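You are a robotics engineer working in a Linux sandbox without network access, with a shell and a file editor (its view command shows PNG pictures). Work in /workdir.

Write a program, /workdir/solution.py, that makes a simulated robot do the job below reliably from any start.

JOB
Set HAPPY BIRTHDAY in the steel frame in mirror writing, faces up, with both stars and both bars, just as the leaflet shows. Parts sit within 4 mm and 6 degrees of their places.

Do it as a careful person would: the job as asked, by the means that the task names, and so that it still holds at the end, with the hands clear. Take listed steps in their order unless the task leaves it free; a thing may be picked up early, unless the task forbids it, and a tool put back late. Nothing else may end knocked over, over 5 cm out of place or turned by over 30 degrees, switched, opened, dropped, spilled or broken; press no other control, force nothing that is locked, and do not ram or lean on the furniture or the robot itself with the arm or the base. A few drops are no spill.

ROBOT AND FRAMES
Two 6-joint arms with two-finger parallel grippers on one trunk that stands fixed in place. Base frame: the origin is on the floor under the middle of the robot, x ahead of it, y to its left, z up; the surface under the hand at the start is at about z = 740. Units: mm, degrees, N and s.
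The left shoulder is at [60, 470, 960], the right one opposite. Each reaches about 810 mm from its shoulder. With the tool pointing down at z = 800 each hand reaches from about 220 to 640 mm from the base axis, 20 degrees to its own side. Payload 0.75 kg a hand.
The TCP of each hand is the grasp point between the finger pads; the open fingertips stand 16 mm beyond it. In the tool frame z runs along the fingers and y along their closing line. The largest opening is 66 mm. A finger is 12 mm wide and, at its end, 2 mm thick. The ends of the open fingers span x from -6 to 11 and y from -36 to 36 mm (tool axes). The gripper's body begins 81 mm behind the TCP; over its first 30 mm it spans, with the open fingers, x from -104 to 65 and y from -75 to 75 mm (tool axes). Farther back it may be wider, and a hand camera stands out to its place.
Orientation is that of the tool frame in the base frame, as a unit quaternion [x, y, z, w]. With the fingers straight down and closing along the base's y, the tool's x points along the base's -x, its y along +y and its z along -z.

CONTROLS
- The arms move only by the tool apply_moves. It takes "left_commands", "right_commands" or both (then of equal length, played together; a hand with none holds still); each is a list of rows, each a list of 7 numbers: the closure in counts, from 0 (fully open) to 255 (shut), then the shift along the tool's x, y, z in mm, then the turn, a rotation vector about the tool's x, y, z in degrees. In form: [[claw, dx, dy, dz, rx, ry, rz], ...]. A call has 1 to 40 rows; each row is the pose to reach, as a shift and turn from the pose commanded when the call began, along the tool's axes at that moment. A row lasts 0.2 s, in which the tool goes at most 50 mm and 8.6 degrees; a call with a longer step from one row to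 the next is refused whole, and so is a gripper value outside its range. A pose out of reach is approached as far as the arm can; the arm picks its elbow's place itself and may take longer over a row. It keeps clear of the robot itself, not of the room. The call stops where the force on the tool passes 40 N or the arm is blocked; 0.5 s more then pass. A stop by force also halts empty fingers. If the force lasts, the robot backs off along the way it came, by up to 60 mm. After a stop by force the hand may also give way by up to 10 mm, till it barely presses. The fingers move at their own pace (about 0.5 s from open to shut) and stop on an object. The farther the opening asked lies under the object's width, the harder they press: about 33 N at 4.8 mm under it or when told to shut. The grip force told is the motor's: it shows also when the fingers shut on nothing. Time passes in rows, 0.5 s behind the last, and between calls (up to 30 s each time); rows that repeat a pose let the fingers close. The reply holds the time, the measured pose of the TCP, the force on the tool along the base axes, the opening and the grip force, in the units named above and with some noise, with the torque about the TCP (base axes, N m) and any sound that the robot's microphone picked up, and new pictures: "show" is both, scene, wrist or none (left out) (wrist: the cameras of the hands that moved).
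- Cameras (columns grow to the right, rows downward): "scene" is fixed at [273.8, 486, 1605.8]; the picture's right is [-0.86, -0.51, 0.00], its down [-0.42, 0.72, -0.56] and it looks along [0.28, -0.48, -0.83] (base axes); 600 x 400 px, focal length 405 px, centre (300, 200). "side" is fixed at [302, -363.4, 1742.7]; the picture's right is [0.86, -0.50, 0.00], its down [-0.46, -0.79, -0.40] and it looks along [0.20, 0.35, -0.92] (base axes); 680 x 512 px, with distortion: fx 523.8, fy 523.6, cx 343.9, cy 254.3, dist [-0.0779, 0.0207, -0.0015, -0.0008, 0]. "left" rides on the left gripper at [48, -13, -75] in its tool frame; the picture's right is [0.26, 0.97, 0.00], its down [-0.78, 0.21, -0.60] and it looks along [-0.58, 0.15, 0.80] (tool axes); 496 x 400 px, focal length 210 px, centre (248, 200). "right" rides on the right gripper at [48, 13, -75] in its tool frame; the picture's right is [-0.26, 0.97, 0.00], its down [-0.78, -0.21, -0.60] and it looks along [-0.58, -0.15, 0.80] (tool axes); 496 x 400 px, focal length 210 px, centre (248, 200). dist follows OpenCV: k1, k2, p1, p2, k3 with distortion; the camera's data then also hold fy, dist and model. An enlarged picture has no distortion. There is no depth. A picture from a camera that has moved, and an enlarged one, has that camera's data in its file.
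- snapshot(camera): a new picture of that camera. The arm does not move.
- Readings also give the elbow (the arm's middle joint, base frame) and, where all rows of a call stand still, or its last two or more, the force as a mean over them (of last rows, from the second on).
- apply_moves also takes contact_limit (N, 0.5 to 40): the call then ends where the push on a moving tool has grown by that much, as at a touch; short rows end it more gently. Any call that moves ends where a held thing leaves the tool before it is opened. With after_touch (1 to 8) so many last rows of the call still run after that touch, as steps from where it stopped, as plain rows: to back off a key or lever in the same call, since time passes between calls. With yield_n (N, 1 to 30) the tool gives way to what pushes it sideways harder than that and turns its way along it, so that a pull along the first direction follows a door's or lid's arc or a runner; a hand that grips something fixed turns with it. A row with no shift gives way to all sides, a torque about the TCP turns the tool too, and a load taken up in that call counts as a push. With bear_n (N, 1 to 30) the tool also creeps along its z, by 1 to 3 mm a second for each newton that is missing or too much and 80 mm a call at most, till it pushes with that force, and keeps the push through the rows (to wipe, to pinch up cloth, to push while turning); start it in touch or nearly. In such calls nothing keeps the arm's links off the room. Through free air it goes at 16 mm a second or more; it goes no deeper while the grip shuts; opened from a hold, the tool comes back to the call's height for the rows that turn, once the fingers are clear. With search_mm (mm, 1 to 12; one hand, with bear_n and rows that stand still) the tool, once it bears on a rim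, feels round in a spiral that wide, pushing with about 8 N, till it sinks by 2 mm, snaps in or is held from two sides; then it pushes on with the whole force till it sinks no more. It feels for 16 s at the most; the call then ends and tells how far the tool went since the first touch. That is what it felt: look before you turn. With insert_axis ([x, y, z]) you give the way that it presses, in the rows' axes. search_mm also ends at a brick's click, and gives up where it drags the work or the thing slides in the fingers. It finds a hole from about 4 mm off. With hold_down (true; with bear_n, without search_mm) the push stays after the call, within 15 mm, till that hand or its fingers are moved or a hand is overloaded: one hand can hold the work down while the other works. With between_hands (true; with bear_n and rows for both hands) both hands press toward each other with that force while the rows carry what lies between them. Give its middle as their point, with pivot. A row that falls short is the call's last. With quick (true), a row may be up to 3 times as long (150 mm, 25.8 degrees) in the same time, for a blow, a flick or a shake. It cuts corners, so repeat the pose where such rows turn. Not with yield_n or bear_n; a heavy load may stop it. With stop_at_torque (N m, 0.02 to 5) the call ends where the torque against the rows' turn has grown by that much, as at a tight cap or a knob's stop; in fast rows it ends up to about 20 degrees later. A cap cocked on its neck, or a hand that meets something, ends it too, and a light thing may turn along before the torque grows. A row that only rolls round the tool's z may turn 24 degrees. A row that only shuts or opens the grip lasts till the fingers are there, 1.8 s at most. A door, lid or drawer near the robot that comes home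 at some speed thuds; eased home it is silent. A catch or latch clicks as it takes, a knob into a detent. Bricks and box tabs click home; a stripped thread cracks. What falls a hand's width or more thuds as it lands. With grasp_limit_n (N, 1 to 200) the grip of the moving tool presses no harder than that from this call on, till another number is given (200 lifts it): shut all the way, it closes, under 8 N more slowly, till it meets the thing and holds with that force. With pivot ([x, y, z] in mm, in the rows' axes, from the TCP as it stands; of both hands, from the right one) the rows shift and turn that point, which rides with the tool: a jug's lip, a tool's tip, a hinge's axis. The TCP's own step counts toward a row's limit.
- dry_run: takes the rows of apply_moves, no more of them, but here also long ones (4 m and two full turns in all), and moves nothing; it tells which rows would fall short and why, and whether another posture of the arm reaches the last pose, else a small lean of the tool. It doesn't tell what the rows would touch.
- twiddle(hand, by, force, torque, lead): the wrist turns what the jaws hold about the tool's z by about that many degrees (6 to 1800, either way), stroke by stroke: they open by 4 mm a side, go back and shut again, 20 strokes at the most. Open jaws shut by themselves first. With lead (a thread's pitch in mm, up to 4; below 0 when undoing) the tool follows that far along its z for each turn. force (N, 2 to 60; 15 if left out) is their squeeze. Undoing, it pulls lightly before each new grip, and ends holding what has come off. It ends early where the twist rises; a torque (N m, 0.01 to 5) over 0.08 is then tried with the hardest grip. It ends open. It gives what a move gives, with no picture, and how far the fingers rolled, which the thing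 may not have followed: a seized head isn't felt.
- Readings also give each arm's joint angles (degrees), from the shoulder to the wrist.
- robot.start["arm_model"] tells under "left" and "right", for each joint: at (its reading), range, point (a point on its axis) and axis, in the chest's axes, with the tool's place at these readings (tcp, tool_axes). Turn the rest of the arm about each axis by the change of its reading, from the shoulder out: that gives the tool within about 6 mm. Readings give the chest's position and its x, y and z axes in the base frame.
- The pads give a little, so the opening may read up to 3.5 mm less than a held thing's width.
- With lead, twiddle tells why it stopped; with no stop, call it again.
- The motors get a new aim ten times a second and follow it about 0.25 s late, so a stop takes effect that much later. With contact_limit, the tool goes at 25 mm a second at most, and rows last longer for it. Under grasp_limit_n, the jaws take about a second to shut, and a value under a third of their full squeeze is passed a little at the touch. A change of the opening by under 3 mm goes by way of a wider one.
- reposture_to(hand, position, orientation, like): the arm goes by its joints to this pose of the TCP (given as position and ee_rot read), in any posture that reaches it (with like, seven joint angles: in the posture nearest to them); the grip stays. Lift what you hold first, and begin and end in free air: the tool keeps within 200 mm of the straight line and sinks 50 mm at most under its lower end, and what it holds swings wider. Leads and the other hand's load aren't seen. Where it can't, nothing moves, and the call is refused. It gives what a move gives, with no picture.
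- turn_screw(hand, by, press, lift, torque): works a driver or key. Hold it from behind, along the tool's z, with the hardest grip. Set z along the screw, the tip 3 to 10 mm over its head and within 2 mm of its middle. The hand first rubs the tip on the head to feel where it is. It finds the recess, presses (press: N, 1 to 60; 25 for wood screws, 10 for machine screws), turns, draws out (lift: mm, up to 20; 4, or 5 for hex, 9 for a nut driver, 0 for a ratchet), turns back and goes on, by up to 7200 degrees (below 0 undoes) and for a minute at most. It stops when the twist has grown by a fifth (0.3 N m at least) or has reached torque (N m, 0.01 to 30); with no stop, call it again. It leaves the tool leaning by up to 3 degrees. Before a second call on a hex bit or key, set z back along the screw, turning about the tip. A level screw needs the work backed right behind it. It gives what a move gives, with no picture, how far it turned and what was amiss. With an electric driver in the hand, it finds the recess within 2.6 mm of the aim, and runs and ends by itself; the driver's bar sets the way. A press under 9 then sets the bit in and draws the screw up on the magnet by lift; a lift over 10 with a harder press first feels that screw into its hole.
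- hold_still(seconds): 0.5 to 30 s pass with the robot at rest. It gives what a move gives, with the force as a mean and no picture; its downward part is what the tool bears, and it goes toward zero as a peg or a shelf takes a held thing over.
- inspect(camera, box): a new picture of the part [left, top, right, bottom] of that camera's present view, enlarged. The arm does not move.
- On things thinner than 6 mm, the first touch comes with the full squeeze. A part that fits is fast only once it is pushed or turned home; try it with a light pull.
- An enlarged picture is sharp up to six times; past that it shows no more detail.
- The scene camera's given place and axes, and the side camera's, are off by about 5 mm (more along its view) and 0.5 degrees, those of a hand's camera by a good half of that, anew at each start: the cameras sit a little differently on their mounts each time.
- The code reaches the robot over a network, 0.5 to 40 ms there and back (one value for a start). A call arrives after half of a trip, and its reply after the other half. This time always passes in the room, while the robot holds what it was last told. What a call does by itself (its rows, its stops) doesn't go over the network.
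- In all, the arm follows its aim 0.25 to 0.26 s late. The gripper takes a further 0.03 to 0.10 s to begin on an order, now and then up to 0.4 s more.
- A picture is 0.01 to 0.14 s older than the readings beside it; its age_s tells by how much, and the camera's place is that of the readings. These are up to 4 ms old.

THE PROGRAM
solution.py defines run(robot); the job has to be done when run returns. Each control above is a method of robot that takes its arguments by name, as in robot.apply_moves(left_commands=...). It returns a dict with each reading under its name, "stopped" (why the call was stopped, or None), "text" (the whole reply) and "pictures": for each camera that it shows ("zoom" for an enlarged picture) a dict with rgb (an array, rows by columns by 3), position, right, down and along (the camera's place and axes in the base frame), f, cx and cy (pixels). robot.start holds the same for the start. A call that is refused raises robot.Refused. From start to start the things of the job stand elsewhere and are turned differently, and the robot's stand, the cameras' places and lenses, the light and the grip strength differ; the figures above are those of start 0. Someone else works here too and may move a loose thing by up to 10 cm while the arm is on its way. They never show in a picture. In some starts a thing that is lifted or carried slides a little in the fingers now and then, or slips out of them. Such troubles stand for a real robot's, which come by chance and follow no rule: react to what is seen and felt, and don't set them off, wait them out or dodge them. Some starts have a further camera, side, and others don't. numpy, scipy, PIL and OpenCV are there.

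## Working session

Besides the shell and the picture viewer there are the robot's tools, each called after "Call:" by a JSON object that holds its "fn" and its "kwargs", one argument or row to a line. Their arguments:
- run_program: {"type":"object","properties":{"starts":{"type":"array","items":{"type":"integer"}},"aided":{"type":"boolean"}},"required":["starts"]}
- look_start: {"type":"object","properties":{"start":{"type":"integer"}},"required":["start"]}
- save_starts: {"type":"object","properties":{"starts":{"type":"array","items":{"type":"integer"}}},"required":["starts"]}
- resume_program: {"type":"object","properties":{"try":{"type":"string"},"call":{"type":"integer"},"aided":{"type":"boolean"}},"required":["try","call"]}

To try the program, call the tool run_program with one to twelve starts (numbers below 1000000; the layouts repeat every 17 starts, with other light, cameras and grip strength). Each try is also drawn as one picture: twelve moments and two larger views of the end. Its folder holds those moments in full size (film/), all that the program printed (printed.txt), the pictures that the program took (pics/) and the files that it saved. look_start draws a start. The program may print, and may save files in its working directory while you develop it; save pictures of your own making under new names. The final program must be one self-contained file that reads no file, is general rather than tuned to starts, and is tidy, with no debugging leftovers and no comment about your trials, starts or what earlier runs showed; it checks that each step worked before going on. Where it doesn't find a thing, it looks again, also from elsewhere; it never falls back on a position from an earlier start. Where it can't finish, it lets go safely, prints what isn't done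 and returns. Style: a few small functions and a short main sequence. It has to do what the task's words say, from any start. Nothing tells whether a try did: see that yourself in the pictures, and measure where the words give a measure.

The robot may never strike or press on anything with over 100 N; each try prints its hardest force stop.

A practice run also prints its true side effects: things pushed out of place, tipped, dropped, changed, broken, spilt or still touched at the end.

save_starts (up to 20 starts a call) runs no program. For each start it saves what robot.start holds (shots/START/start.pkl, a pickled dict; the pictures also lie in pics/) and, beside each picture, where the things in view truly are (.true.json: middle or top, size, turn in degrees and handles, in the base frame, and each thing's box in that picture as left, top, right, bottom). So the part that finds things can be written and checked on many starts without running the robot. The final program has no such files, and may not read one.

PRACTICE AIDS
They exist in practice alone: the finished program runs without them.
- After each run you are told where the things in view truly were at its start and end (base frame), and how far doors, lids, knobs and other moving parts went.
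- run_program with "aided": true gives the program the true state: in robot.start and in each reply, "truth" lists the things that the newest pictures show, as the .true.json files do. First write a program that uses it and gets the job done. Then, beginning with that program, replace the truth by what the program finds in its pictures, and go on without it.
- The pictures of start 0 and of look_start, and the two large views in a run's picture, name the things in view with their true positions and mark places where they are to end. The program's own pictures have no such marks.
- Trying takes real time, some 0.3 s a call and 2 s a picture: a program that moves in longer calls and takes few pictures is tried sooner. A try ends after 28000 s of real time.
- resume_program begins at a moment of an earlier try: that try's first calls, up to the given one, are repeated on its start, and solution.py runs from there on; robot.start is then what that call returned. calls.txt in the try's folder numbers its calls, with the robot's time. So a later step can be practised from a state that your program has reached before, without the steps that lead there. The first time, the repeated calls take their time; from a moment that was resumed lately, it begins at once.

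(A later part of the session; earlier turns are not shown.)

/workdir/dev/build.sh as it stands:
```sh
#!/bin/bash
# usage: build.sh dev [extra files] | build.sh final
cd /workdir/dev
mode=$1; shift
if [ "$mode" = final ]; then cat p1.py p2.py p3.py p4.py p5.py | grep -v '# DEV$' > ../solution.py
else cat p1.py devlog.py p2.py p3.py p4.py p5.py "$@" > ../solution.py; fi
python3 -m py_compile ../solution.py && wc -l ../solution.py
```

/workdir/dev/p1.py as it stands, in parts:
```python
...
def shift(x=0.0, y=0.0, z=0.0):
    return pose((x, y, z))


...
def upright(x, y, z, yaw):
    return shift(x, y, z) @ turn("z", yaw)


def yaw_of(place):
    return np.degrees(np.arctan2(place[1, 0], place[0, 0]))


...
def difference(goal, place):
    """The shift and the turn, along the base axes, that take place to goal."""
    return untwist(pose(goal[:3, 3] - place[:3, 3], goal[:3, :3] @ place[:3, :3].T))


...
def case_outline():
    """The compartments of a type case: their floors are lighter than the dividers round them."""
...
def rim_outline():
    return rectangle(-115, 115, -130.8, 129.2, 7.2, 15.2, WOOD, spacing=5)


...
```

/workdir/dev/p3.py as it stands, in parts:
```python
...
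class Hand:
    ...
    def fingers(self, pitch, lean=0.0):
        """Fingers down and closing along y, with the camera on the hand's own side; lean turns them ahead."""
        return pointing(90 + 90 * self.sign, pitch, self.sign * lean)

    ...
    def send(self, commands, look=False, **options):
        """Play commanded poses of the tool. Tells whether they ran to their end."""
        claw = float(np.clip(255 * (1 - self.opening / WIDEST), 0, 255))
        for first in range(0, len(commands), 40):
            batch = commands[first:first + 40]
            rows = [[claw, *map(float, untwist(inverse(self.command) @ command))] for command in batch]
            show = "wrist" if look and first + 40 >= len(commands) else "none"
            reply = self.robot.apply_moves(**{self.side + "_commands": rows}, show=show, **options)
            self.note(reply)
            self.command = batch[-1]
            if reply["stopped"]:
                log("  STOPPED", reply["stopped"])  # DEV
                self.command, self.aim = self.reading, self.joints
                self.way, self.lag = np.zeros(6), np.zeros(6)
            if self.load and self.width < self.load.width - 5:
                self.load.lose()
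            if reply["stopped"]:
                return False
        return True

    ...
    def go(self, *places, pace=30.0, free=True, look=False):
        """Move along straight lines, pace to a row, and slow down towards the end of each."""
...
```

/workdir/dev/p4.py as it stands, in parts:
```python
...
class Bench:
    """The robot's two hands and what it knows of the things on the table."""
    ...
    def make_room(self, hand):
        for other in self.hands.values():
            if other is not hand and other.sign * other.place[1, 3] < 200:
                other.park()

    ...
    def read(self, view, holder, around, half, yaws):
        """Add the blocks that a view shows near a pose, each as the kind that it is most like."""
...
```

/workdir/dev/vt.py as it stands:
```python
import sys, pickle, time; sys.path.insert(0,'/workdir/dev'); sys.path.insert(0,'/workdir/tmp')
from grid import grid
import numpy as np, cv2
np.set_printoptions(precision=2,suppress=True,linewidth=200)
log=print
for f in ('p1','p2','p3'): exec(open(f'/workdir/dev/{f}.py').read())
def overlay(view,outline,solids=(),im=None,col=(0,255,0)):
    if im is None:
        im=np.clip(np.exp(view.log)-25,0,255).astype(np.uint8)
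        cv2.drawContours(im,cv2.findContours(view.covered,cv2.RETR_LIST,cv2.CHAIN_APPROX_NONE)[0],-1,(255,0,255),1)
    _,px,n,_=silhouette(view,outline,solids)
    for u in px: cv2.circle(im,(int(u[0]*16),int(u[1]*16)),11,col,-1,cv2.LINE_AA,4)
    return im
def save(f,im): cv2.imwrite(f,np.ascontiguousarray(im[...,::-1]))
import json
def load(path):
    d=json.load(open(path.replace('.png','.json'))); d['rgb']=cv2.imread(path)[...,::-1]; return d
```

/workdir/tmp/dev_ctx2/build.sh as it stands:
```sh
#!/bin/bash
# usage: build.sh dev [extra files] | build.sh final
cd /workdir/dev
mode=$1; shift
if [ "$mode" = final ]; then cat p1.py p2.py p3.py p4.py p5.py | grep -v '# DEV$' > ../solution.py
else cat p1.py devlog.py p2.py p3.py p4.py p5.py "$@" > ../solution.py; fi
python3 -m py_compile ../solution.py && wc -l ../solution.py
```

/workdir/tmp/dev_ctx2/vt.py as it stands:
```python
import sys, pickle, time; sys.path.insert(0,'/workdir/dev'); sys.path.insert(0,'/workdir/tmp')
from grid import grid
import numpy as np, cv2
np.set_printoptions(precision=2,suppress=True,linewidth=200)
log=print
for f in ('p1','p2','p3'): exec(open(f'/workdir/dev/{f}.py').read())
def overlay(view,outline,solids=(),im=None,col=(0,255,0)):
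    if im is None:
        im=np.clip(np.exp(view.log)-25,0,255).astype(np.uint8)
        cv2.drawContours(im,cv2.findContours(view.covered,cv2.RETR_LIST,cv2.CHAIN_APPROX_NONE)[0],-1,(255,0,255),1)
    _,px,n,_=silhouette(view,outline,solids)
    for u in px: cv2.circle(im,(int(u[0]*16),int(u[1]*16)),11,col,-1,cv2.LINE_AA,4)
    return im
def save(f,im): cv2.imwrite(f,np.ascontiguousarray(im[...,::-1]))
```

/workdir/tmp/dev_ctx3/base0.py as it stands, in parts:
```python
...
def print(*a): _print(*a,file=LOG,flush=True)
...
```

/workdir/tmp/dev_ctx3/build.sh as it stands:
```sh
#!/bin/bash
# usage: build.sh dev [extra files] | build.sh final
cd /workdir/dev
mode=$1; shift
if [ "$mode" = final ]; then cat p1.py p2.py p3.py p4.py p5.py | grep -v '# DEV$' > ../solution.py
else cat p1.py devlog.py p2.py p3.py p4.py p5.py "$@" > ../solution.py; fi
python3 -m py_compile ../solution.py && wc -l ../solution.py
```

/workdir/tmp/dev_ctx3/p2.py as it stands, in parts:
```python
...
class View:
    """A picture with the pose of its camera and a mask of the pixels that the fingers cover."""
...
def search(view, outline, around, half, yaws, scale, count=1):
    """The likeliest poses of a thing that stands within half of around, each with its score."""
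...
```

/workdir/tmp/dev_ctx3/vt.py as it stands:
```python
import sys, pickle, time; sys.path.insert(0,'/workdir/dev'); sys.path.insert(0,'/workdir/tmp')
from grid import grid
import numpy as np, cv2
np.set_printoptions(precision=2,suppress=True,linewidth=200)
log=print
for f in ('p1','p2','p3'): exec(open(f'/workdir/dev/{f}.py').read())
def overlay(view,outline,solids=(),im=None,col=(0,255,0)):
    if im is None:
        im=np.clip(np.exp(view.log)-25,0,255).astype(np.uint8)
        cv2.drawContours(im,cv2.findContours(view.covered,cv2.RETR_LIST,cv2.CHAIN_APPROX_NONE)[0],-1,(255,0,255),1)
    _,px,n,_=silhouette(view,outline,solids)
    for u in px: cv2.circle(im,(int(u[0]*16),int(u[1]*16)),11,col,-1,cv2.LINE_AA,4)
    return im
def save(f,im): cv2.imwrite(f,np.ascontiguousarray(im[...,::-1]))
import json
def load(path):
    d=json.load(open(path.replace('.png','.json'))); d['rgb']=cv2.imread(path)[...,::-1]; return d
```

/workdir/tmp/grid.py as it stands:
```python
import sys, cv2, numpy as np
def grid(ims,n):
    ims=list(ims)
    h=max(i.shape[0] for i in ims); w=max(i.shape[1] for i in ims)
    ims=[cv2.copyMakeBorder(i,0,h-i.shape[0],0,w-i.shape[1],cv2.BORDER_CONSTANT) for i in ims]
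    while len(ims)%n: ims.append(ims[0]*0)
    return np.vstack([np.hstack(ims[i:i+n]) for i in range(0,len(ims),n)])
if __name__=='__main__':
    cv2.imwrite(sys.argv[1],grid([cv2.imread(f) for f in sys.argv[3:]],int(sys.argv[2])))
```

View /workdir/tmp/g1.png

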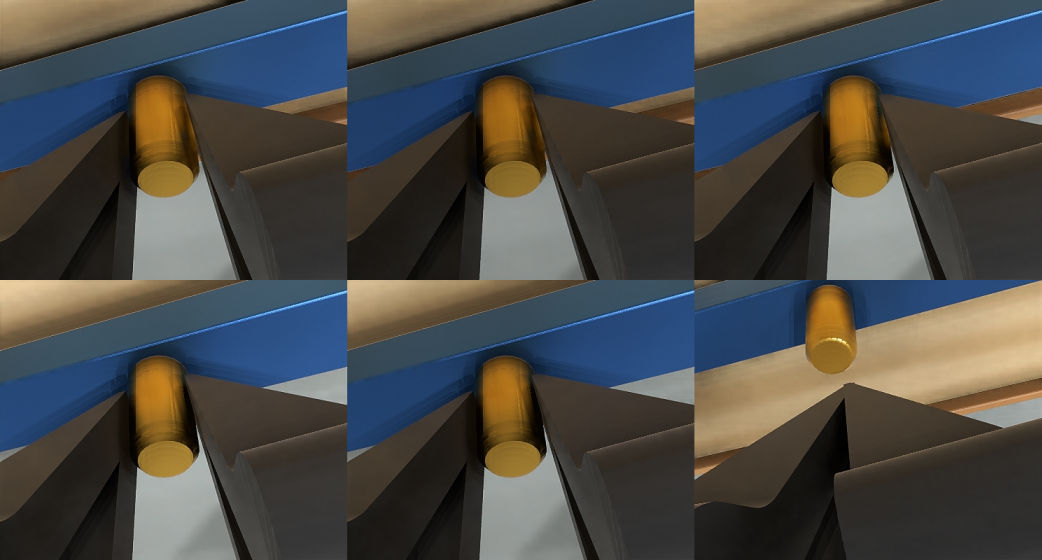

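```bash
cd /workdir
cat > dev/x1.py <<'E'
def run(robot):
    bench = Bench(robot); hand = bench.hands["right"]; bench.make_room(hand)
    real = robot.apply_moves
    class Spy:
        def __getattr__(self, name): return getattr(robot, name)
        def apply_moves(self, **k):
            r = real(**k)
            extra = [l for l in r["text"].split("\n") if not l.startswith(("left_", "right_", "chest", "clock", "right joints"))]
            print(r["right_position"], r["stopped"], extra, [k for k in r if not k.startswith(("left", "right", "chest"))])
            return r
    hand.robot = Spy()
    for x in (320, 260, 240, 220, 200, 180, 300, 300):
        g = shift(x, -15, 775) @ hand.fingers(20)
        hand.go(g, free=x > 250); print("   ", x, difference(hand.place, g))
    p = hand.reading
    r = robot.reposture_to(hand="right", position=list(p[:3, 3]), orientation=list(Rotation.from_matrix(p[:3, :3]).as_quat()))
    print(r["clock"] - hand.clock, r["right_position"], p[:3, 3], r["text"][-200:])
E
dev/build.sh dev x1.py; grep REVIEW runs/013_start14/log.txt | tail -8 | sed 's/.*brown/brown/'; grep -A12 "hover T" runs/013_start14/log.txt | cut -c1-160
```

```text
1136 ../solution.py
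brown(-1.1 -0.6 -0) B(0.0 -1.3 -0) unseen [] t 338.7
brown(-1.0 -0.5 -0) B(-0.1 -1.2 -0) I(-1.2 -1.0 -1) unseen [] t 361.0
brown(0.6 -0.3 -0) B(0.1 -1.4 -0) I(-1.0 -1.1 0) R(-1.0 -2.2 -0) unseen [] t 387.8
brown(0.4 -0.9 -1) B(-0.0 -2.1 -0) I(-0.4 -1.9 -0) R(-0.5 -2.1 -1) T(-1.4 -6.1 1) unseen [] t 411.1
brown(-1.2 -0.9 -0) B(0.1 -1.4 0) I(0.0 -1.4 -0) R(0.0 -1.8 -0) T(-0.5 -5.8 0) H(-2.9 -7.4 -1) unseen [] t 440.3
brown(-1.2 -0.9 -0) B(0.0 -1.3 0) I(0.1 -1.3 -0) R(0.2 -1.6 -0) T(-0.1 -5.7 0) H(-0.1 -6.8 0) D(-0.8 -1.2 -1) unseen [] t 465.6
brown(-1.1 -1.0 -0) B(0.2 -1.1 0) I(0.1 -1.2 -0) R(0.1 -1.5 -0) T(-0.1 -5.6 0) H(-0.1 -6.7 0) D(-0.8 -1.1 -1) A(-0.9 -1.1 -0) unseen [] t 492.5
brown(0.5 -0.9 -0) B(-0.7 -1.9 0) I(-0.0 -1.9 -0) R(-0.0 -1.8 -1) T(-0.3 -5.6 -0) H(-0.3 -6.6 0) D(-0.3 -1.0 0) A(-0.4 -1.0 0) Y(-1.0 -9.2 2) unseen [] t 523.9
   hover T [ 12.47 -10.78  43.99   0.96   0.05   0.02]  F [-2.5 -4.9  2.3] w 24.4
     right miss [ 0.79  0.22  1.9   0.37 -0.56 -0.12] dq [ 0.06 -0.4   0.36 -0.28 -0.64  0.24] way [ 1.  1.  1.  1. -1. -1.] t 400.9
   settled 1 [-0.97 -0.33 -1.98 -0.38  0.55  0.09]
     right miss [ 0.96  0.82  0.02  0.16 -0.14 -0.08] dq [-0.02  0.08 -0.13 -0.   -0.18  0.02] way [-1.  1. -1.  1. -1. -1.] t 402.5
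   settled 0 [-0.84 -0.96 -0.05 -0.16  0.14  0.05]
   steered T [ 10.96 -15.     5.32   0.12   0.18  -0.05]  F [-2.1 -1.4  2.3] w 24.4
     right miss [-1.7  -0.17 -1.36 -0.54  0.27  0.18] dq [ 0.19  0.24 -0.26 -0.43  0.57  0.45] way [-1. -1.  1.  1. -1. -1.] t 403.8
     right miss [-1.15 -0.62 -0.88 -0.09 -0.04 -0.12] dq [ 0.13 -0.04  0.28 -0.14 -0.25  0.31] way [-1. -1.  1.  1. -1. -1.] t 404.7
   settled 1 [1.12 0.64 0.9  0.09 0.04 0.12]
   steered T [ 17.54 -12.63   3.39   0.05  -0.08  -0.12]  F [ 3.   7.1 -3.6] w 24.4
     right miss [-0.6  -0.   -1.6  -0.07  0.09  0.01] dq [ 0.05  0.19  0.03  0.07 -0.11 -0.03] way [ 1. -1. -1. -1.  1.  1.] t 407.6
     right miss [ 0.6  -0.24  0.37 -0.01  0.3   0.1 ] dq [-0.2   0.09 -0.24  0.33  0.43 -0.42] way [-1. -1. -1. -1.  1. -1.] t 408.9
  align right frame [-2.83  4.09  2.24 -1.73 -1.71  1.05] 0.99
```

Call:
{"fn": "run_program", "kwargs": {
  "starts": [6],
  "aided": true
}}

```text
start 6: the program ran to its end; ended at 18 s after 10 calls; force stops 0; side effects: none; picture: runs/015_start6/film.png
truly, at the start (base frame, mm): steel type frame middle [562.0, -64.0, 751.0], turned -84.0 degrees; star ornament middle [467.0, -257.0, 760.0], turned -87.0 degrees; wood letter h middle [535.0, 135.0, 760.0], turned -90.0 degrees; wood letter a middle [597.0, 275.0, 760.0], turned -90.0 degrees; wood letter p middle [591.0, -252.0, 760.0], turned -87.0 degrees; wood letter p middle [594.0, -322.0, 760.0], turned -87.0 degrees; wood letter y middle [532.0, -325.0, 760.0], turned -87.0 degrees; star ornament middle [470.0, -327.0, 760.0], turned -87.0 degrees; wood letter b middle [597.0, 135.0, 760.0], turned -90.0 degrees; wood letter i middle [473.0, 205.0, 760.0], turned -90.0 degrees; wood letter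 r middle [597.0, -392.0, 760.0], turned -87.0 degrees; wood letter t middle [529.0, -255.0, 760.0], turned -87.0 degrees; wood letter h middle [473.0, 275.0, 760.0], turned -90.0 degrees; wood letter d middle [535.0, 275.0, 760.0], turned -90.0 degrees; wood letter a middle [597.0, 205.0, 760.0], turned -90.0 degrees; wood letter y middle [535.0, -395.0, 760.0], turned -87.0 degrees
truly, at the end (base frame, mm): steel type frame middle [562.0, -64.0, 751.0], turned -84.0 degrees; star ornament middle [467.0, -257.0, 760.0], turned -87.0 degrees; wood letter h middle [535.0, 135.0, 760.0], turned -90.0 degrees; wood letter a middle [597.0, 275.0, 760.0], turned -90.0 degrees; wood letter p middle [591.0, -252.0, 760.0], turned -87.0 degrees; wood letter p middle [594.0, -322.0, 760.0], turned -87.0 degrees; wood letter y middle [532.0, -325.0, 760.0], turned -87.0 degrees; star ornament middle [470.0, -327.0, 760.0], turned -87.0 degrees; wood letter b middle [597.0, 135.0, 760.0], turned -90.0 degrees; wood letter i middle [473.0, 205.0, 760.0], turned -90.0 degrees; wood letter r middle [597.0, -392.0, 760.0], turned -87.0 degrees; wood letter t middle [529.0, -255.0, 760.0], turned -87.0 degrees; wood letter h middle [473.0, 275.0, 760.0], turned -90.0 degrees; wood letter d middle [535.0, 275.0, 760.0], turned -90.0 degrees; wood letter a middle [597.0, 205.0, 760.0], turned -90.0 degrees; wood letter y middle [535.0, -395.0, 760.0], turned -87.0 degrees
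[329.8, -16.5, 785.0] None [] ['stopped', 'text', 'clock', 'truth', 'pictures']
    320 [ 0.59 -1.6  -3.68 -0.32 -0.08  0.17]
[269.7, -15.4, 786.4] None [] ['stopped', 'text', 'clock', 'truth', 'pictures']
    260 [ 0.51 -0.52 -2.3  -0.45 -0.19  0.08]
[250.0, -15.7, 788.4] None [] ['stopped', 'text', 'clock', 'truth', 'pictures']
    240 [ 0.81 -0.81 -0.3  -0.47 -0.19 -0.03]
[230.9, -15.6, 788.1] None [] ['stopped', 'text', 'clock', 'truth', 'pictures']
    220 [ 1.71 -0.66 -0.6  -0.38 -0.19 -0.17]
[210.5, -15.2, 788.1] None [] ['stopped', 'text', 'clock', 'truth', 'pictures']
    200 [ 1.34 -0.28 -0.62 -0.36 -0.3  -0.05]
[192.3, -15.6, 787.7] None [] ['stopped', 'text', 'clock', 'truth', 'pictures']
    180 [ 3.06 -0.62 -0.96 -0.29  0.04 -0.3 ]
[312.2, -16.0, 789.8] None [] ['stopped', 'text', 'clock', 'truth', 'pictures']
    300 [ 2.93 -0.96  1.16 -0.06  0.17 -0.34]
[311.6, -13.9, 789.6] None [] ['stopped', 'text', 'clock', 'truth', 'pictures']
    300 [ 2.39  1.15  0.92  0.25 -0.08  0.07]
0.8000000000000007 [309.6, -16.6, 782.8] [311.6 -13.9 789.6] 0.2
right_joint angles: [55.0, 54.6, 0.0, 58.0, 16.5, 80.3, 50.2]
right_elbow: [220.9, -239.4, 1087.2]
chest position: [0.0, 0.2, 959.9]
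chest axes: [[1.0, 0.0, 0.0], [0.0, 1.0, 0.0], [0.0, 0.0, 1.0]]
```

```bash
cd /workdir; python3 - <<'E'
import pickle,glob,numpy as np
np.set_printoptions(precision=2,suppress=True)
E=[]
for d in glob.glob('runs/01[23]_*'):
    if d.endswith(('013_start6','012_start3')): continue
    f=open(d+'/moves.pkl','rb'); R=[]
    while True:
        try: R.append(pickle.load(f))
        except EOFError: break
    e=np.array([x[1]-x[3] for x in R]); print(d[5:],abs(e).max(0))
E
cat > tmp/t6.py <<'E'
exec(open('/workdir/dev/vt.py').read())
import glob
for d,side,idx,true in (('013_start10','right',0,(555,-351.67,-93)),('013_start12','left',0,(565,205,-90))):
    fs=[f for f in sorted(glob.glob(f'/workdir/runs/{d}/pics/*_{side}.png')) if '000_' not in f]
    v=View(load(fs[0]))
    g=(v.log.mean(2)<np.log(75)); 
    exp=upright(true[0],true[1],748,true[2])
    for name,o in (('rim',rim_outline()),('cells',case_outline())):
      for scale in (0.3,0.2,0.12):
        print(d,name,scale,[(np.r_[(p[:2,3]-exp[:2,3]),yaw_of(p)].round(0),round(s,2)) for p,s in search(v,o,exp,130,range(-45,46,3),scale,3)])
E
python3 tmp/t6.py | sed 's/array//g; s/  */ /g'
```

```text
013_start12 [0.92 0.54 1.19 1.39 0.75 0.99]
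013_start15 [1.61 2.96 2.79 1.96 1.41 1.48]
013_start14 [0.97 2.15 1.62 1.34 1.12 1.13]
013_start10 [0.96 1.16 1.57 1.49 0.68 1.11]
012_start7 [2.87 1.96 1.62 2.07 1.26 1.44]
013_start3 [0.82 2.84 1.84 2.01 1.01 1.47]
012_start4 [0.96 3.57 7.25 1.68 3.36 1.54]
013_start8 [0.6  2.51 2.4  1.51 1.64 1.38]
012_start0 [0.65 1.86 1.67 1.52 1.28 1.62]
012_start5 [0.64 2.39 2.23 1.27 1.71 1.11]
013_start9 [5.12 2.44 1.93 1.42 2.13 1.34]
013_start13 [0.96 2.3  2.23 1.34 1.51 1.18]
013_start11 [5.94 1.94 1.8  1.28 2.67 1.55]
013_start10 rim 0.3 [(([-45., 4., -96.]), 0.31), (([121., -11., -96.]), 0.17), (([ -58., -122., -69.]), 0.15)]
013_start10 rim 0.2 [(([-47., 10., -96.]), 0.29), (([ 82., -7., -99.]), 0.19), (([ -59., -125., -69.]), 0.17)]
013_start10 rim 0.12 [(([ -4., 13., -93.]), 0.46), (([ -27., -120., -108.]), 0.18), (([ 120., -19., -102.]), 0.13)]
013_start10 cells 0.3 [(([ -5., 5., -96.]), 0.33), (([-128., 18., -96.]), 0.17), (([121., -8., -96.]), 0.16)]
013_start10 cells 0.2 [(([ -7., 8., -96.]), 0.28), (([122., -9., -96.]), 0.16), (([ 73., 99., -96.]), 0.13)]
013_start10 cells 0.12 [(([ 63., 1., -96.]), 0.19), (([-70., 16., -96.]), 0.15), (([ 10., 104., -99.]), 0.08)]
013_start12 rim 0.3 [(([ 8., -5., -84.]), 0.44), (([-118., -18., -84.]), 0.36), (([ -58., 108., -114.]), 0.15)]
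013_start12 rim 0.2 [(([ 8., -2., -84.]), 0.46), (([-118., -18., -84.]), 0.32), (([ -58., 108., -114.]), 0.16)]
013_start12 rim 0.12 [(([ 4., -4., -84.]), 0.51), (([-121., -21., -81.]), 0.24), (([ -62., 104., -114.]), 0.19)]
013_start12 cells 0.3 [(([ 8., -2., -84.]), 0.43), (([-115., -15., -84.]), 0.18), (([ 22., -125., -84.]), 0.13)]
013_start12 cells 0.2 [(([ 8., -2., -84.]), 0.36), (([-118., -18., -84.]), 0.18), (([ 18., -122., -87.]), 0.13)]
013_start12 cells 0.12 [(([-54., -12., -84.]), 0.13), (([ 71., 4., -81.]), 0.12), (([ -46., -121., -84.]), 0.08)]
```

```bash
cd /workdir; for d in 013_start11 013_start9 012_start4 012_start7 013_start15; do echo $d; python3 - $d <<'E'
import re,sys
L=[l.rstrip() for l in open(f'/workdir/runs/{sys.argv[1]}/log.txt') if '[ v' not in l and 'measure' not in l]
n=0
for i,l in enumerate(L):
    m=re.search(r'dq \[([^\]]*)\]',l)
    if m and max(abs(float(x)) for x in m.group(1).split()[:3])>2.3 and n<1:
        n+=1; print('\n'.join(re.sub(' +',' ',x)[:150] for x in L[max(0,i-2):i+3]))
E
done
```

```text
013_start11
drag [244.49 -21.07] [279.3 -34.67 756.43 179.01 -19.82 85.29] 4.13 14.7 [13.1 -1.3 -1.6]
drag [225.31 -18.89] [263.53 -31.4 757.31 178.92 -20.15 84.88] 1.62 14.7 [14.2 -0.9 -1.9]
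 right miss [-38.68 9.49 4.67 -0.64 1. 4.91] dq [ 4.34 -0.94 0.27 0.77 1.79 -0.67] way [-1. -1. -1. -1. 1. -1.] t 82.9
 right miss [-27.38 9.59 3.37 0.05 0.24 3.71] dq [ 3.28 -0.57 0.18 0.43 0.54 -0.59] way [-1. 1. -1. -1. -1. 1.] t 84.3
 align right frame [ 1.74 2.66 0.02 -1.15 2.34 0. ] 0.99
013_start9
drag [226.06 -35.48] [266.49 -49.31 757.27 178.96 -20.31 83.51] 2.68 14.9 [15.4 -0.5 -3.7]
drag [219.57 -35.34] [258.59 -47.33 757.75 179.27 -20.68 84.12] 0.18 14.9 [15.6 0. -2.8]
 right miss [-37.13 10.21 0.34 -1.36 0.79 4.76] dq [ 4.54 -0.25 0. -0.26 1.81 0.29] way [-1. -1. -1. -1. 1. -1.] t 90.0
 right miss [-27.65 10.42 1.35 -0.21 0.48 3.71] dq [ 3.39 -0.23 0.03 0.39 0.71 -0.37] way [-1. 1. -1. 1. -1. -1.] t 91.4
 align right frame [ 5.86 -4.29 0.2 0.85 -0.15 -0.25] 0.96
012_start4
 read H [ 69.58 -30.42 0. 0. 0. 0. ] 1.23
 read E [ 0.42 -30.42 0. 0. 0. 0. ] 1.22
 left miss [ -8.91 2.67 -25.33 1.76 4.22 0.16] dq [-0.13 3.74 -2.94 0.24 3.43 -1.56] way [ 1. 1. -1. 1. 1. -1.] t 19.7
 align left left case [-1.71 5.58 -5.83 2.21 -2.06 1.06] 0.99
 read A [-0.42 31.25 0. 0. 0. 0. ] 1.22
012_start7
013_start15
```

```bash
cd /workdir; sed -i 's/for x in (320, 260, 240, 220, 200, 180, 300, 300):/for x in (320, 260, 245, 235, 225, 215, 205, 300, 300):/; s/g = shift(x, -15, 775) @ hand.fingers(20)/g = shift(x, -15, 752) @ turn("z", -6) @ hand.fingers(20)/' dev/x1.py; dev/build.sh dev x1.py
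```

```text
1136 ../solution.py
```

Call:
{"fn": "run_program", "kwargs": {
  "starts": [11],
  "aided": true
}}

```text
start 11: the program ran to its end; ended at 13 s after 10 calls; force stops 0; side effects: none; picture: runs/016_start11/film.png
truly, at the start (base frame, mm): steel type frame middle [560.0, -41.0, 751.0], turned -63.0 degrees; star ornament middle [478.0, -222.0, 760.0], turned -89.0 degrees; wood letter h middle [526.0, 144.0, 760.0], turned -92.0 degrees; wood letter a middle [594.0, 281.0, 760.0], turned -92.0 degrees; wood letter p middle [602.0, -220.0, 760.0], turned -89.0 degrees; wood letter p middle [604.0, -290.0, 760.0], turned -89.0 degrees; wood letter y middle [542.0, -291.0, 760.0], turned -89.0 degrees; star ornament middle [480.0, -292.0, 760.0], turned -89.0 degrees; wood letter b middle [588.0, 141.0, 760.0], turned -92.0 degrees; wood letter i middle [467.0, 216.0, 760.0], turned -92.0 degrees; wood letter r middle [605.0, -359.0, 760.0], turned -89.0 degrees; wood letter t middle [540.0, -221.0, 760.0], turned -89.0 degrees; wood letter h middle [470.0, 286.0, 760.0], turned -92.0 degrees; wood letter d middle [532.0, 283.0, 760.0], turned -92.0 degrees; wood letter a middle [591.0, 211.0, 760.0], turned -92.0 degrees; wood letter y middle [543.0, -361.0, 760.0], turned -89.0 degrees
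truly, at the end (base frame, mm): steel type frame middle [560.0, -41.0, 751.0], turned -63.0 degrees; star ornament middle [478.0, -222.0, 760.0], turned -89.0 degrees; wood letter h middle [526.0, 144.0, 760.0], turned -92.0 degrees; wood letter a middle [594.0, 281.0, 760.0], turned -92.0 degrees; wood letter p middle [602.0, -220.0, 760.0], turned -89.0 degrees; wood letter p middle [604.0, -290.0, 760.0], turned -89.0 degrees; wood letter y middle [542.0, -291.0, 760.0], turned -89.0 degrees; star ornament middle [480.0, -292.0, 760.0], turned -89.0 degrees; wood letter b middle [588.0, 141.0, 760.0], turned -92.0 degrees; wood letter i middle [467.0, 216.0, 760.0], turned -92.0 degrees; wood letter r middle [605.0, -359.0, 760.0], turned -89.0 degrees; wood letter t middle [540.0, -221.0, 760.0], turned -89.0 degrees; wood letter h middle [470.0, 286.0, 760.0], turned -92.0 degrees; wood letter d middle [532.0, 283.0, 760.0], turned -92.0 degrees; wood letter a middle [591.0, 211.0, 760.0], turned -92.0 degrees; wood letter y middle [543.0, -361.0, 760.0], turned -89.0 degrees
[331.8, -18.3, 765.4] None [] ['stopped', 'text', 'clock', 'truth', 'pictures']
    320 [ 2.66 -2.41 -0.3  -0.39 -0.15 -0.1 ]
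[267.0, -14.2, 761.8] None [] ['stopped', 'text', 'clock', 'truth', 'pictures']
    260 [-2.21  1.67 -3.86 -0.18  0.09  0.33]
[253.1, -15.5, 765.7] None [] ['stopped', 'text', 'clock', 'truth', 'pictures']
    245 [-1.1   0.4   0.04 -0.07  0.08  0.31]
[244.5, -16.2, 765.0] None [] ['stopped', 'text', 'clock', 'truth', 'pictures']
    235 [ 0.3  -0.29 -0.66 -0.09  0.06  0.2 ]
[233.8, -16.2, 765.5] None [] ['stopped', 'text', 'clock', 'truth', 'pictures']
    225 [-0.4  -0.3  -0.16 -0.07  0.06  0.31]
[224.9, -16.3, 765.0] None [] ['stopped', 'text', 'clock', 'truth', 'pictures']
    215 [ 0.73 -0.4  -0.68 -0.08 -0.05  0.31]
[214.8, -16.7, 764.9] None [] ['stopped', 'text', 'clock', 'truth', 'pictures']
    205 [ 0.63 -0.8  -0.78 -0.08 -0.05  0.31]
[311.2, -17.6, 767.5] None [] ['stopped', 'text', 'clock', 'truth', 'pictures']
    300 [ 2.04 -1.54  1.83 -0.01 -0.04 -0.64]
[307.8, -15.5, 766.3] None [] ['stopped', 'text', 'clock', 'truth', 'pictures']
    300 [-1.4   0.44  0.64  0.02  0.05  0.18]
0.7000000000000011 [306.3, -17.7, 760.1] [307.8 -15.5 766.3] 0.0
right_joint angles: [54.8, 55.0, 0.0, 61.9, 18.0, 74.7, 54.0]
right_elbow: [220.8, -237.7, 1082.2]
chest position: [0.1, 0.1, 960.1]
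chest axes: [[1.0, 0.0, 0.0], [0.0, 1.0, 0.0], [0.0, 0.0, 1.0]]
```

```bash
cd /workdir; cat >> dev/devlog.py <<'E'
_CALLS = open("calls.log", "w")
def trace(hand, reply):
    extra = [l for l in reply["text"].split("\n") if not l.startswith(("left_", "right_", "chest", "clock", "right joints", "left joints"))]
    print(reply["clock"], hand.side, "cmd", hand.command[:3, 3], "off", difference(hand.reading, hand.command), "F", hand.force, "w", hand.width, *extra, file=_CALLS, flush=True)
    if extra: log("  TEXT", *extra)
E
sed -i 's/^            self.command = batch\[-1\]$/            self.command = batch[-1]\n            trace(self, reply)  # DEV/' dev/p3.py
cat > dev/x1.py <<'E'
def forme(): return []
E
dev/build.sh dev x1.py
```

```text
1126 ../solution.py
```

Call:
{"fn": "run_program", "kwargs": {
  "starts": [11,6],
  "aided": true
}}

```text
start 11: the program ran to its end; ended at 99 s after 53 calls; force stops 0; side effects: none; picture: runs/017_start11/film.png
truly, at the start (base frame, mm): steel type frame middle [560.0, -41.0, 751.0], turned -63.0 degrees; star ornament middle [478.0, -222.0, 760.0], turned -89.0 degrees; wood letter h middle [526.0, 144.0, 760.0], turned -92.0 degrees; wood letter a middle [594.0, 281.0, 760.0], turned -92.0 degrees; wood letter p middle [602.0, -220.0, 760.0], turned -89.0 degrees; wood letter p middle [604.0, -290.0, 760.0], turned -89.0 degrees; wood letter y middle [542.0, -291.0, 760.0], turned -89.0 degrees; star ornament middle [480.0, -292.0, 760.0], turned -89.0 degrees; wood letter b middle [588.0, 141.0, 760.0], turned -92.0 degrees; wood letter i middle [467.0, 216.0, 760.0], turned -92.0 degrees; wood letter r middle [605.0, -359.0, 760.0], turned -89.0 degrees; wood letter t middle [540.0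, -221.0, 760.0], turned -89.0 degrees; wood letter h middle [470.0, 286.0, 760.0], turned -92.0 degrees; wood letter d middle [532.0, 283.0, 760.0], turned -92.0 degrees; wood letter a middle [591.0, 211.0, 760.0], turned -92.0 degrees; wood letter y middle [543.0, -361.0, 760.0], turned -89.0 degrees
truly, at the end (base frame, mm): steel type frame middle [314.0, -50.0, 751.0], turned -96.0 degrees; star ornament middle [478.0, -222.0, 760.0], turned -89.0 degrees; wood letter h middle [526.0, 144.0, 760.0], turned -92.0 degrees; wood letter a middle [594.0, 281.0, 760.0], turned -92.0 degrees; wood letter p middle [602.0, -220.0, 760.0], turned -89.0 degrees; wood letter p middle [604.0, -290.0, 760.0], turned -89.0 degrees; wood letter y middle [542.0, -291.0, 760.0], turned -89.0 degrees; star ornament middle [480.0, -292.0, 760.0], turned -89.0 degrees; wood letter b middle [588.0, 141.0, 760.0], turned -92.0 degrees; wood letter i middle [467.0, 216.0, 760.0], turned -92.0 degrees; wood letter r middle [605.0, -359.0, 760.0], turned -89.0 degrees; wood letter t middle [540.0, -221.0, 760.0], turned -89.0 degrees; wood letter h middle [470.0, 286.0, 760.0], turned -92.0 degrees; wood letter d middle [532.0, 283.0, 760.0], turned -92.0 degrees; wood letter a middle [591.0, 211.0, 760.0], turned -92.0 degrees; wood letter y middle [543.0, -361.0, 760.0], turned -89.0 degrees

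start 6: the program ran to its end; ended at 99 s after 54 calls; force stops 0; side effects: none; picture: runs/017_start6/film.png
truly, at the start (base frame, mm): steel type frame middle [562.0, -64.0, 751.0], turned -84.0 degrees; star ornament middle [467.0, -257.0, 760.0], turned -87.0 degrees; wood letter h middle [535.0, 135.0, 760.0], turned -90.0 degrees; wood letter a middle [597.0, 275.0, 760.0], turned -90.0 degrees; wood letter p middle [591.0, -252.0, 760.0], turned -87.0 degrees; wood letter p middle [594.0, -322.0, 760.0], turned -87.0 degrees; wood letter y middle [532.0, -325.0, 760.0], turned -87.0 degrees; star ornament middle [470.0, -327.0, 760.0], turned -87.0 degrees; wood letter b middle [597.0, 135.0, 760.0], turned -90.0 degrees; wood letter i middle [473.0, 205.0, 760.0], turned -90.0 degrees; wood letter r middle [597.0, -392.0, 760.0], turned -87.0 degrees; wood letter t middle [529.0, -255.0, 760.0], turned -87.0 degrees; wood letter h middle [473.0, 275.0, 760.0], turned -90.0 degrees; wood letter d middle [535.0, 275.0, 760.0], turned -90.0 degrees; wood letter a middle [597.0, 205.0, 760.0], turned -90.0 degrees; wood letter y middle [535.0, -395.0, 760.0], turned -87.0 degrees
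truly, at the end (base frame, mm): steel type frame middle [318.0, -49.0, 751.0], turned -102.0 degrees; star ornament middle [467.0, -257.0, 760.0], turned -87.0 degrees; wood letter h middle [535.0, 135.0, 760.0], turned -90.0 degrees; wood letter a middle [597.0, 275.0, 760.0], turned -90.0 degrees; wood letter p middle [591.0, -252.0, 760.0], turned -87.0 degrees; wood letter p middle [594.0, -322.0, 760.0], turned -87.0 degrees; wood letter y middle [532.0, -325.0, 760.0], turned -87.0 degrees; star ornament middle [470.0, -327.0, 760.0], turned -87.0 degrees; wood letter b middle [597.0, 135.0, 760.0], turned -90.0 degrees; wood letter i middle [473.0, 205.0, 760.0], turned -90.0 degrees; wood letter r middle [597.0, -392.0, 760.0], turned -87.0 degrees; wood letter t middle [529.0, -255.0, 760.0], turned -87.0 degrees; wood letter h middle [473.0, 275.0, 760.0], turned -90.0 degrees; wood letter d middle [535.0, 275.0, 760.0], turned -90.0 degrees; wood letter a middle [597.0, 205.0, 760.0], turned -90.0 degrees; wood letter y middle [535.0, -395.0, 760.0], turned -87.0 degrees
```

```bash
cd /workdir; for s in 11 6; do awk '$1>72 && $1<90' runs/017_start$s/calls.log | sed 's/  */ /g' | cut -c1-230; echo; done
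```

```text
72.8 right cmd [311.92 -44.38 776.14] off [13.68 -7.12 -9.94 -0.72 -0.38 -0.84] F [12. 7.7 -5.7] w 15.1
74.4 right cmd [287.09 -42.38 777.35] off [ 21.91 -11.72 -10.05 -0.91 -0.4 -2.46] F [11.3 6.4 -5.6] w 15.0
75.9 right cmd [262.39 -39.38 777.54] off [ 29.11 -14.22 -9.74 -0.62 -0.2 -3.48] F [12.4 2.4 -3.7] w 15.0
77.5 right cmd [237.77 -35.75 777.2 ] off [ 32.13 -14.95 -8.5 -0.93 -0.28 -4.36] F [14.1 2. -8.8] w 15.1
78.8 right cmd [223.98 -33.55 776.08] off [ 32.82 -13.25 -7.08 -0.61 -0.51 -4.33] F [11.5 2.1 -9.5] w 15.1
79.6 right cmd [257.64 -52.73 760.66] off [-1.64 6.23 8.64 0.75 -0.23 0.33] F [10.1 -1.9 -4.4] w 15.0 right hand out of reach, approached as far as the arm can: row 1 (row 1: the arm would meet the robot's body; short by 4.0 mm an
80.7 right cmd [252.57 -50.41 760.58] off [ 3.33 3.91 8.72 0.47 -0.29 -0.45] F [12.4 -0.1 -3.7] w 15.0
81.9 right cmd [252.57 -50.41 760.58] off [-9.77 9.11 9.72 0.39 -0.14 1.55] F [ 7.2 -0.3 -2.6] w 43.0
84.0 right cmd [279.41 -33.64 907.06] off [-35.01 13.44 0.74 -0.42 0.83 4.03] F [-0.8 -0.8 -3.4] w 65.7
85.4 right cmd [285.49 -41.89 886.86] off [-31.49 19.19 14.14 1.25 0.05 4.46] F [0.3 0.7 1.5] w 65.7
87.4 right cmd [319.15 -92.61 827.77] off [-27.55 24.21 14.13 1.2 0.03 4.42] F [0.1 1.6 2.2] w 65.7
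88.5 right cmd [324.75 -97.03 826.6 ] off [-27.85 23.83 13.6 1.18 -0. 4.49] F [0.7 1.4 1.5] w 65.7

72.3 right cmd [303.15 -33.08 776.65] off [ 17.85 -8.52 -10.45 -0.84 -0.35 -1.06] F [ 11.6 8.4 -11. ] w 15.0
73.9 right cmd [278.27 -30.92 777.48] off [ 25.83 -12.58 -10.08 -1.01 -0.81 -2.38] F [ 13.1 5.3 -10.6] w 15.0
75.4 right cmd [253.53 -27.71 777.18] off [ 31.27 -14.99 -9.08 -1.21 -0.23 -3.29] F [13.1 2.8 -8.6] w 15.0
77.0 right cmd [228.9 -23.67 776.26] off [ 38.2 -15.03 -7.26 -1.06 -0.61 -4.4 ] F [13. 2.3 -9.3] w 15.0
78.4 right cmd [218.69 -22.27 774.33] off [ 37.81 -13.53 -4.93 -0.54 -0.55 -4.4 ] F [12.9 0.7 -4.3] w 14.9
79.1 right cmd [257.95 -34.45 764.43] off [-1.75 -1.35 5.07 -0.4 0.09 0.31] F [13.1 1.7 -6.5] w 14.9 right hand out of reach, approached as far as the arm can: row 1 (row 1: the arm would meet the robot's body; short by 11.0 mm an
79.9 right cmd [251.08 -37.62 760.83] off [ 4.72 2.02 8.67 0.31 -0.26 -0.09] F [13.3 1.3 -7.2] w 14.9 right hand out of reach, approached as far as the arm can: row 1 (row 1: the arm would meet the robot's body; short by 8.0 mm an
81.0 right cmd [251.08 -37.62 760.83] off [-4.58 5.92 9.17 0.21 -0.36 1.45] F [11.9 3.7 -6.8] w 42.2
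83.2 right cmd [281.51 -23.03 906.91] off [-36.01 11.03 2.49 -0.73 0.56 3.94] F [-1.4 -0.3 -3.8] w 66.1
84.5 right cmd [289.42 -26.01 890.84] off [-34.62 12.61 13.06 0.52 -0.06 4.28] F [-2.9 -4.5 0.4] w 66.1
86.8 right cmd [323.78 -80. 825.03] off [-27.98 21.6 17.97 1.28 -0.4 4.48] F [1.2 1.3 0.7] w 66.1
88.0 right cmd [329.73 -84.76 822.76] off [-28.33 21.86 17.54 1.18 -0.14 4.54] F [-1.4 -1.6 1. ] w 66.1
```

```bash
cd /workdir; grep -h TEXT runs/017_start*/log.txt | cut -c1-600
```

```text
  TEXT right hand out of reach, approached as far as the arm can: row 1 (row 1: the arm would meet the robot's body; short by 4.0 mm and 0.0 degrees)
  TEXT right hand out of reach, approached as far as the arm can: row 1 (row 1: the arm would meet the robot's body; short by 11.0 mm and 1.0 degrees)
  TEXT right hand out of reach, approached as far as the arm can: row 1 (row 1: the arm would meet the robot's body; short by 8.0 mm and 1.0 degrees)
```

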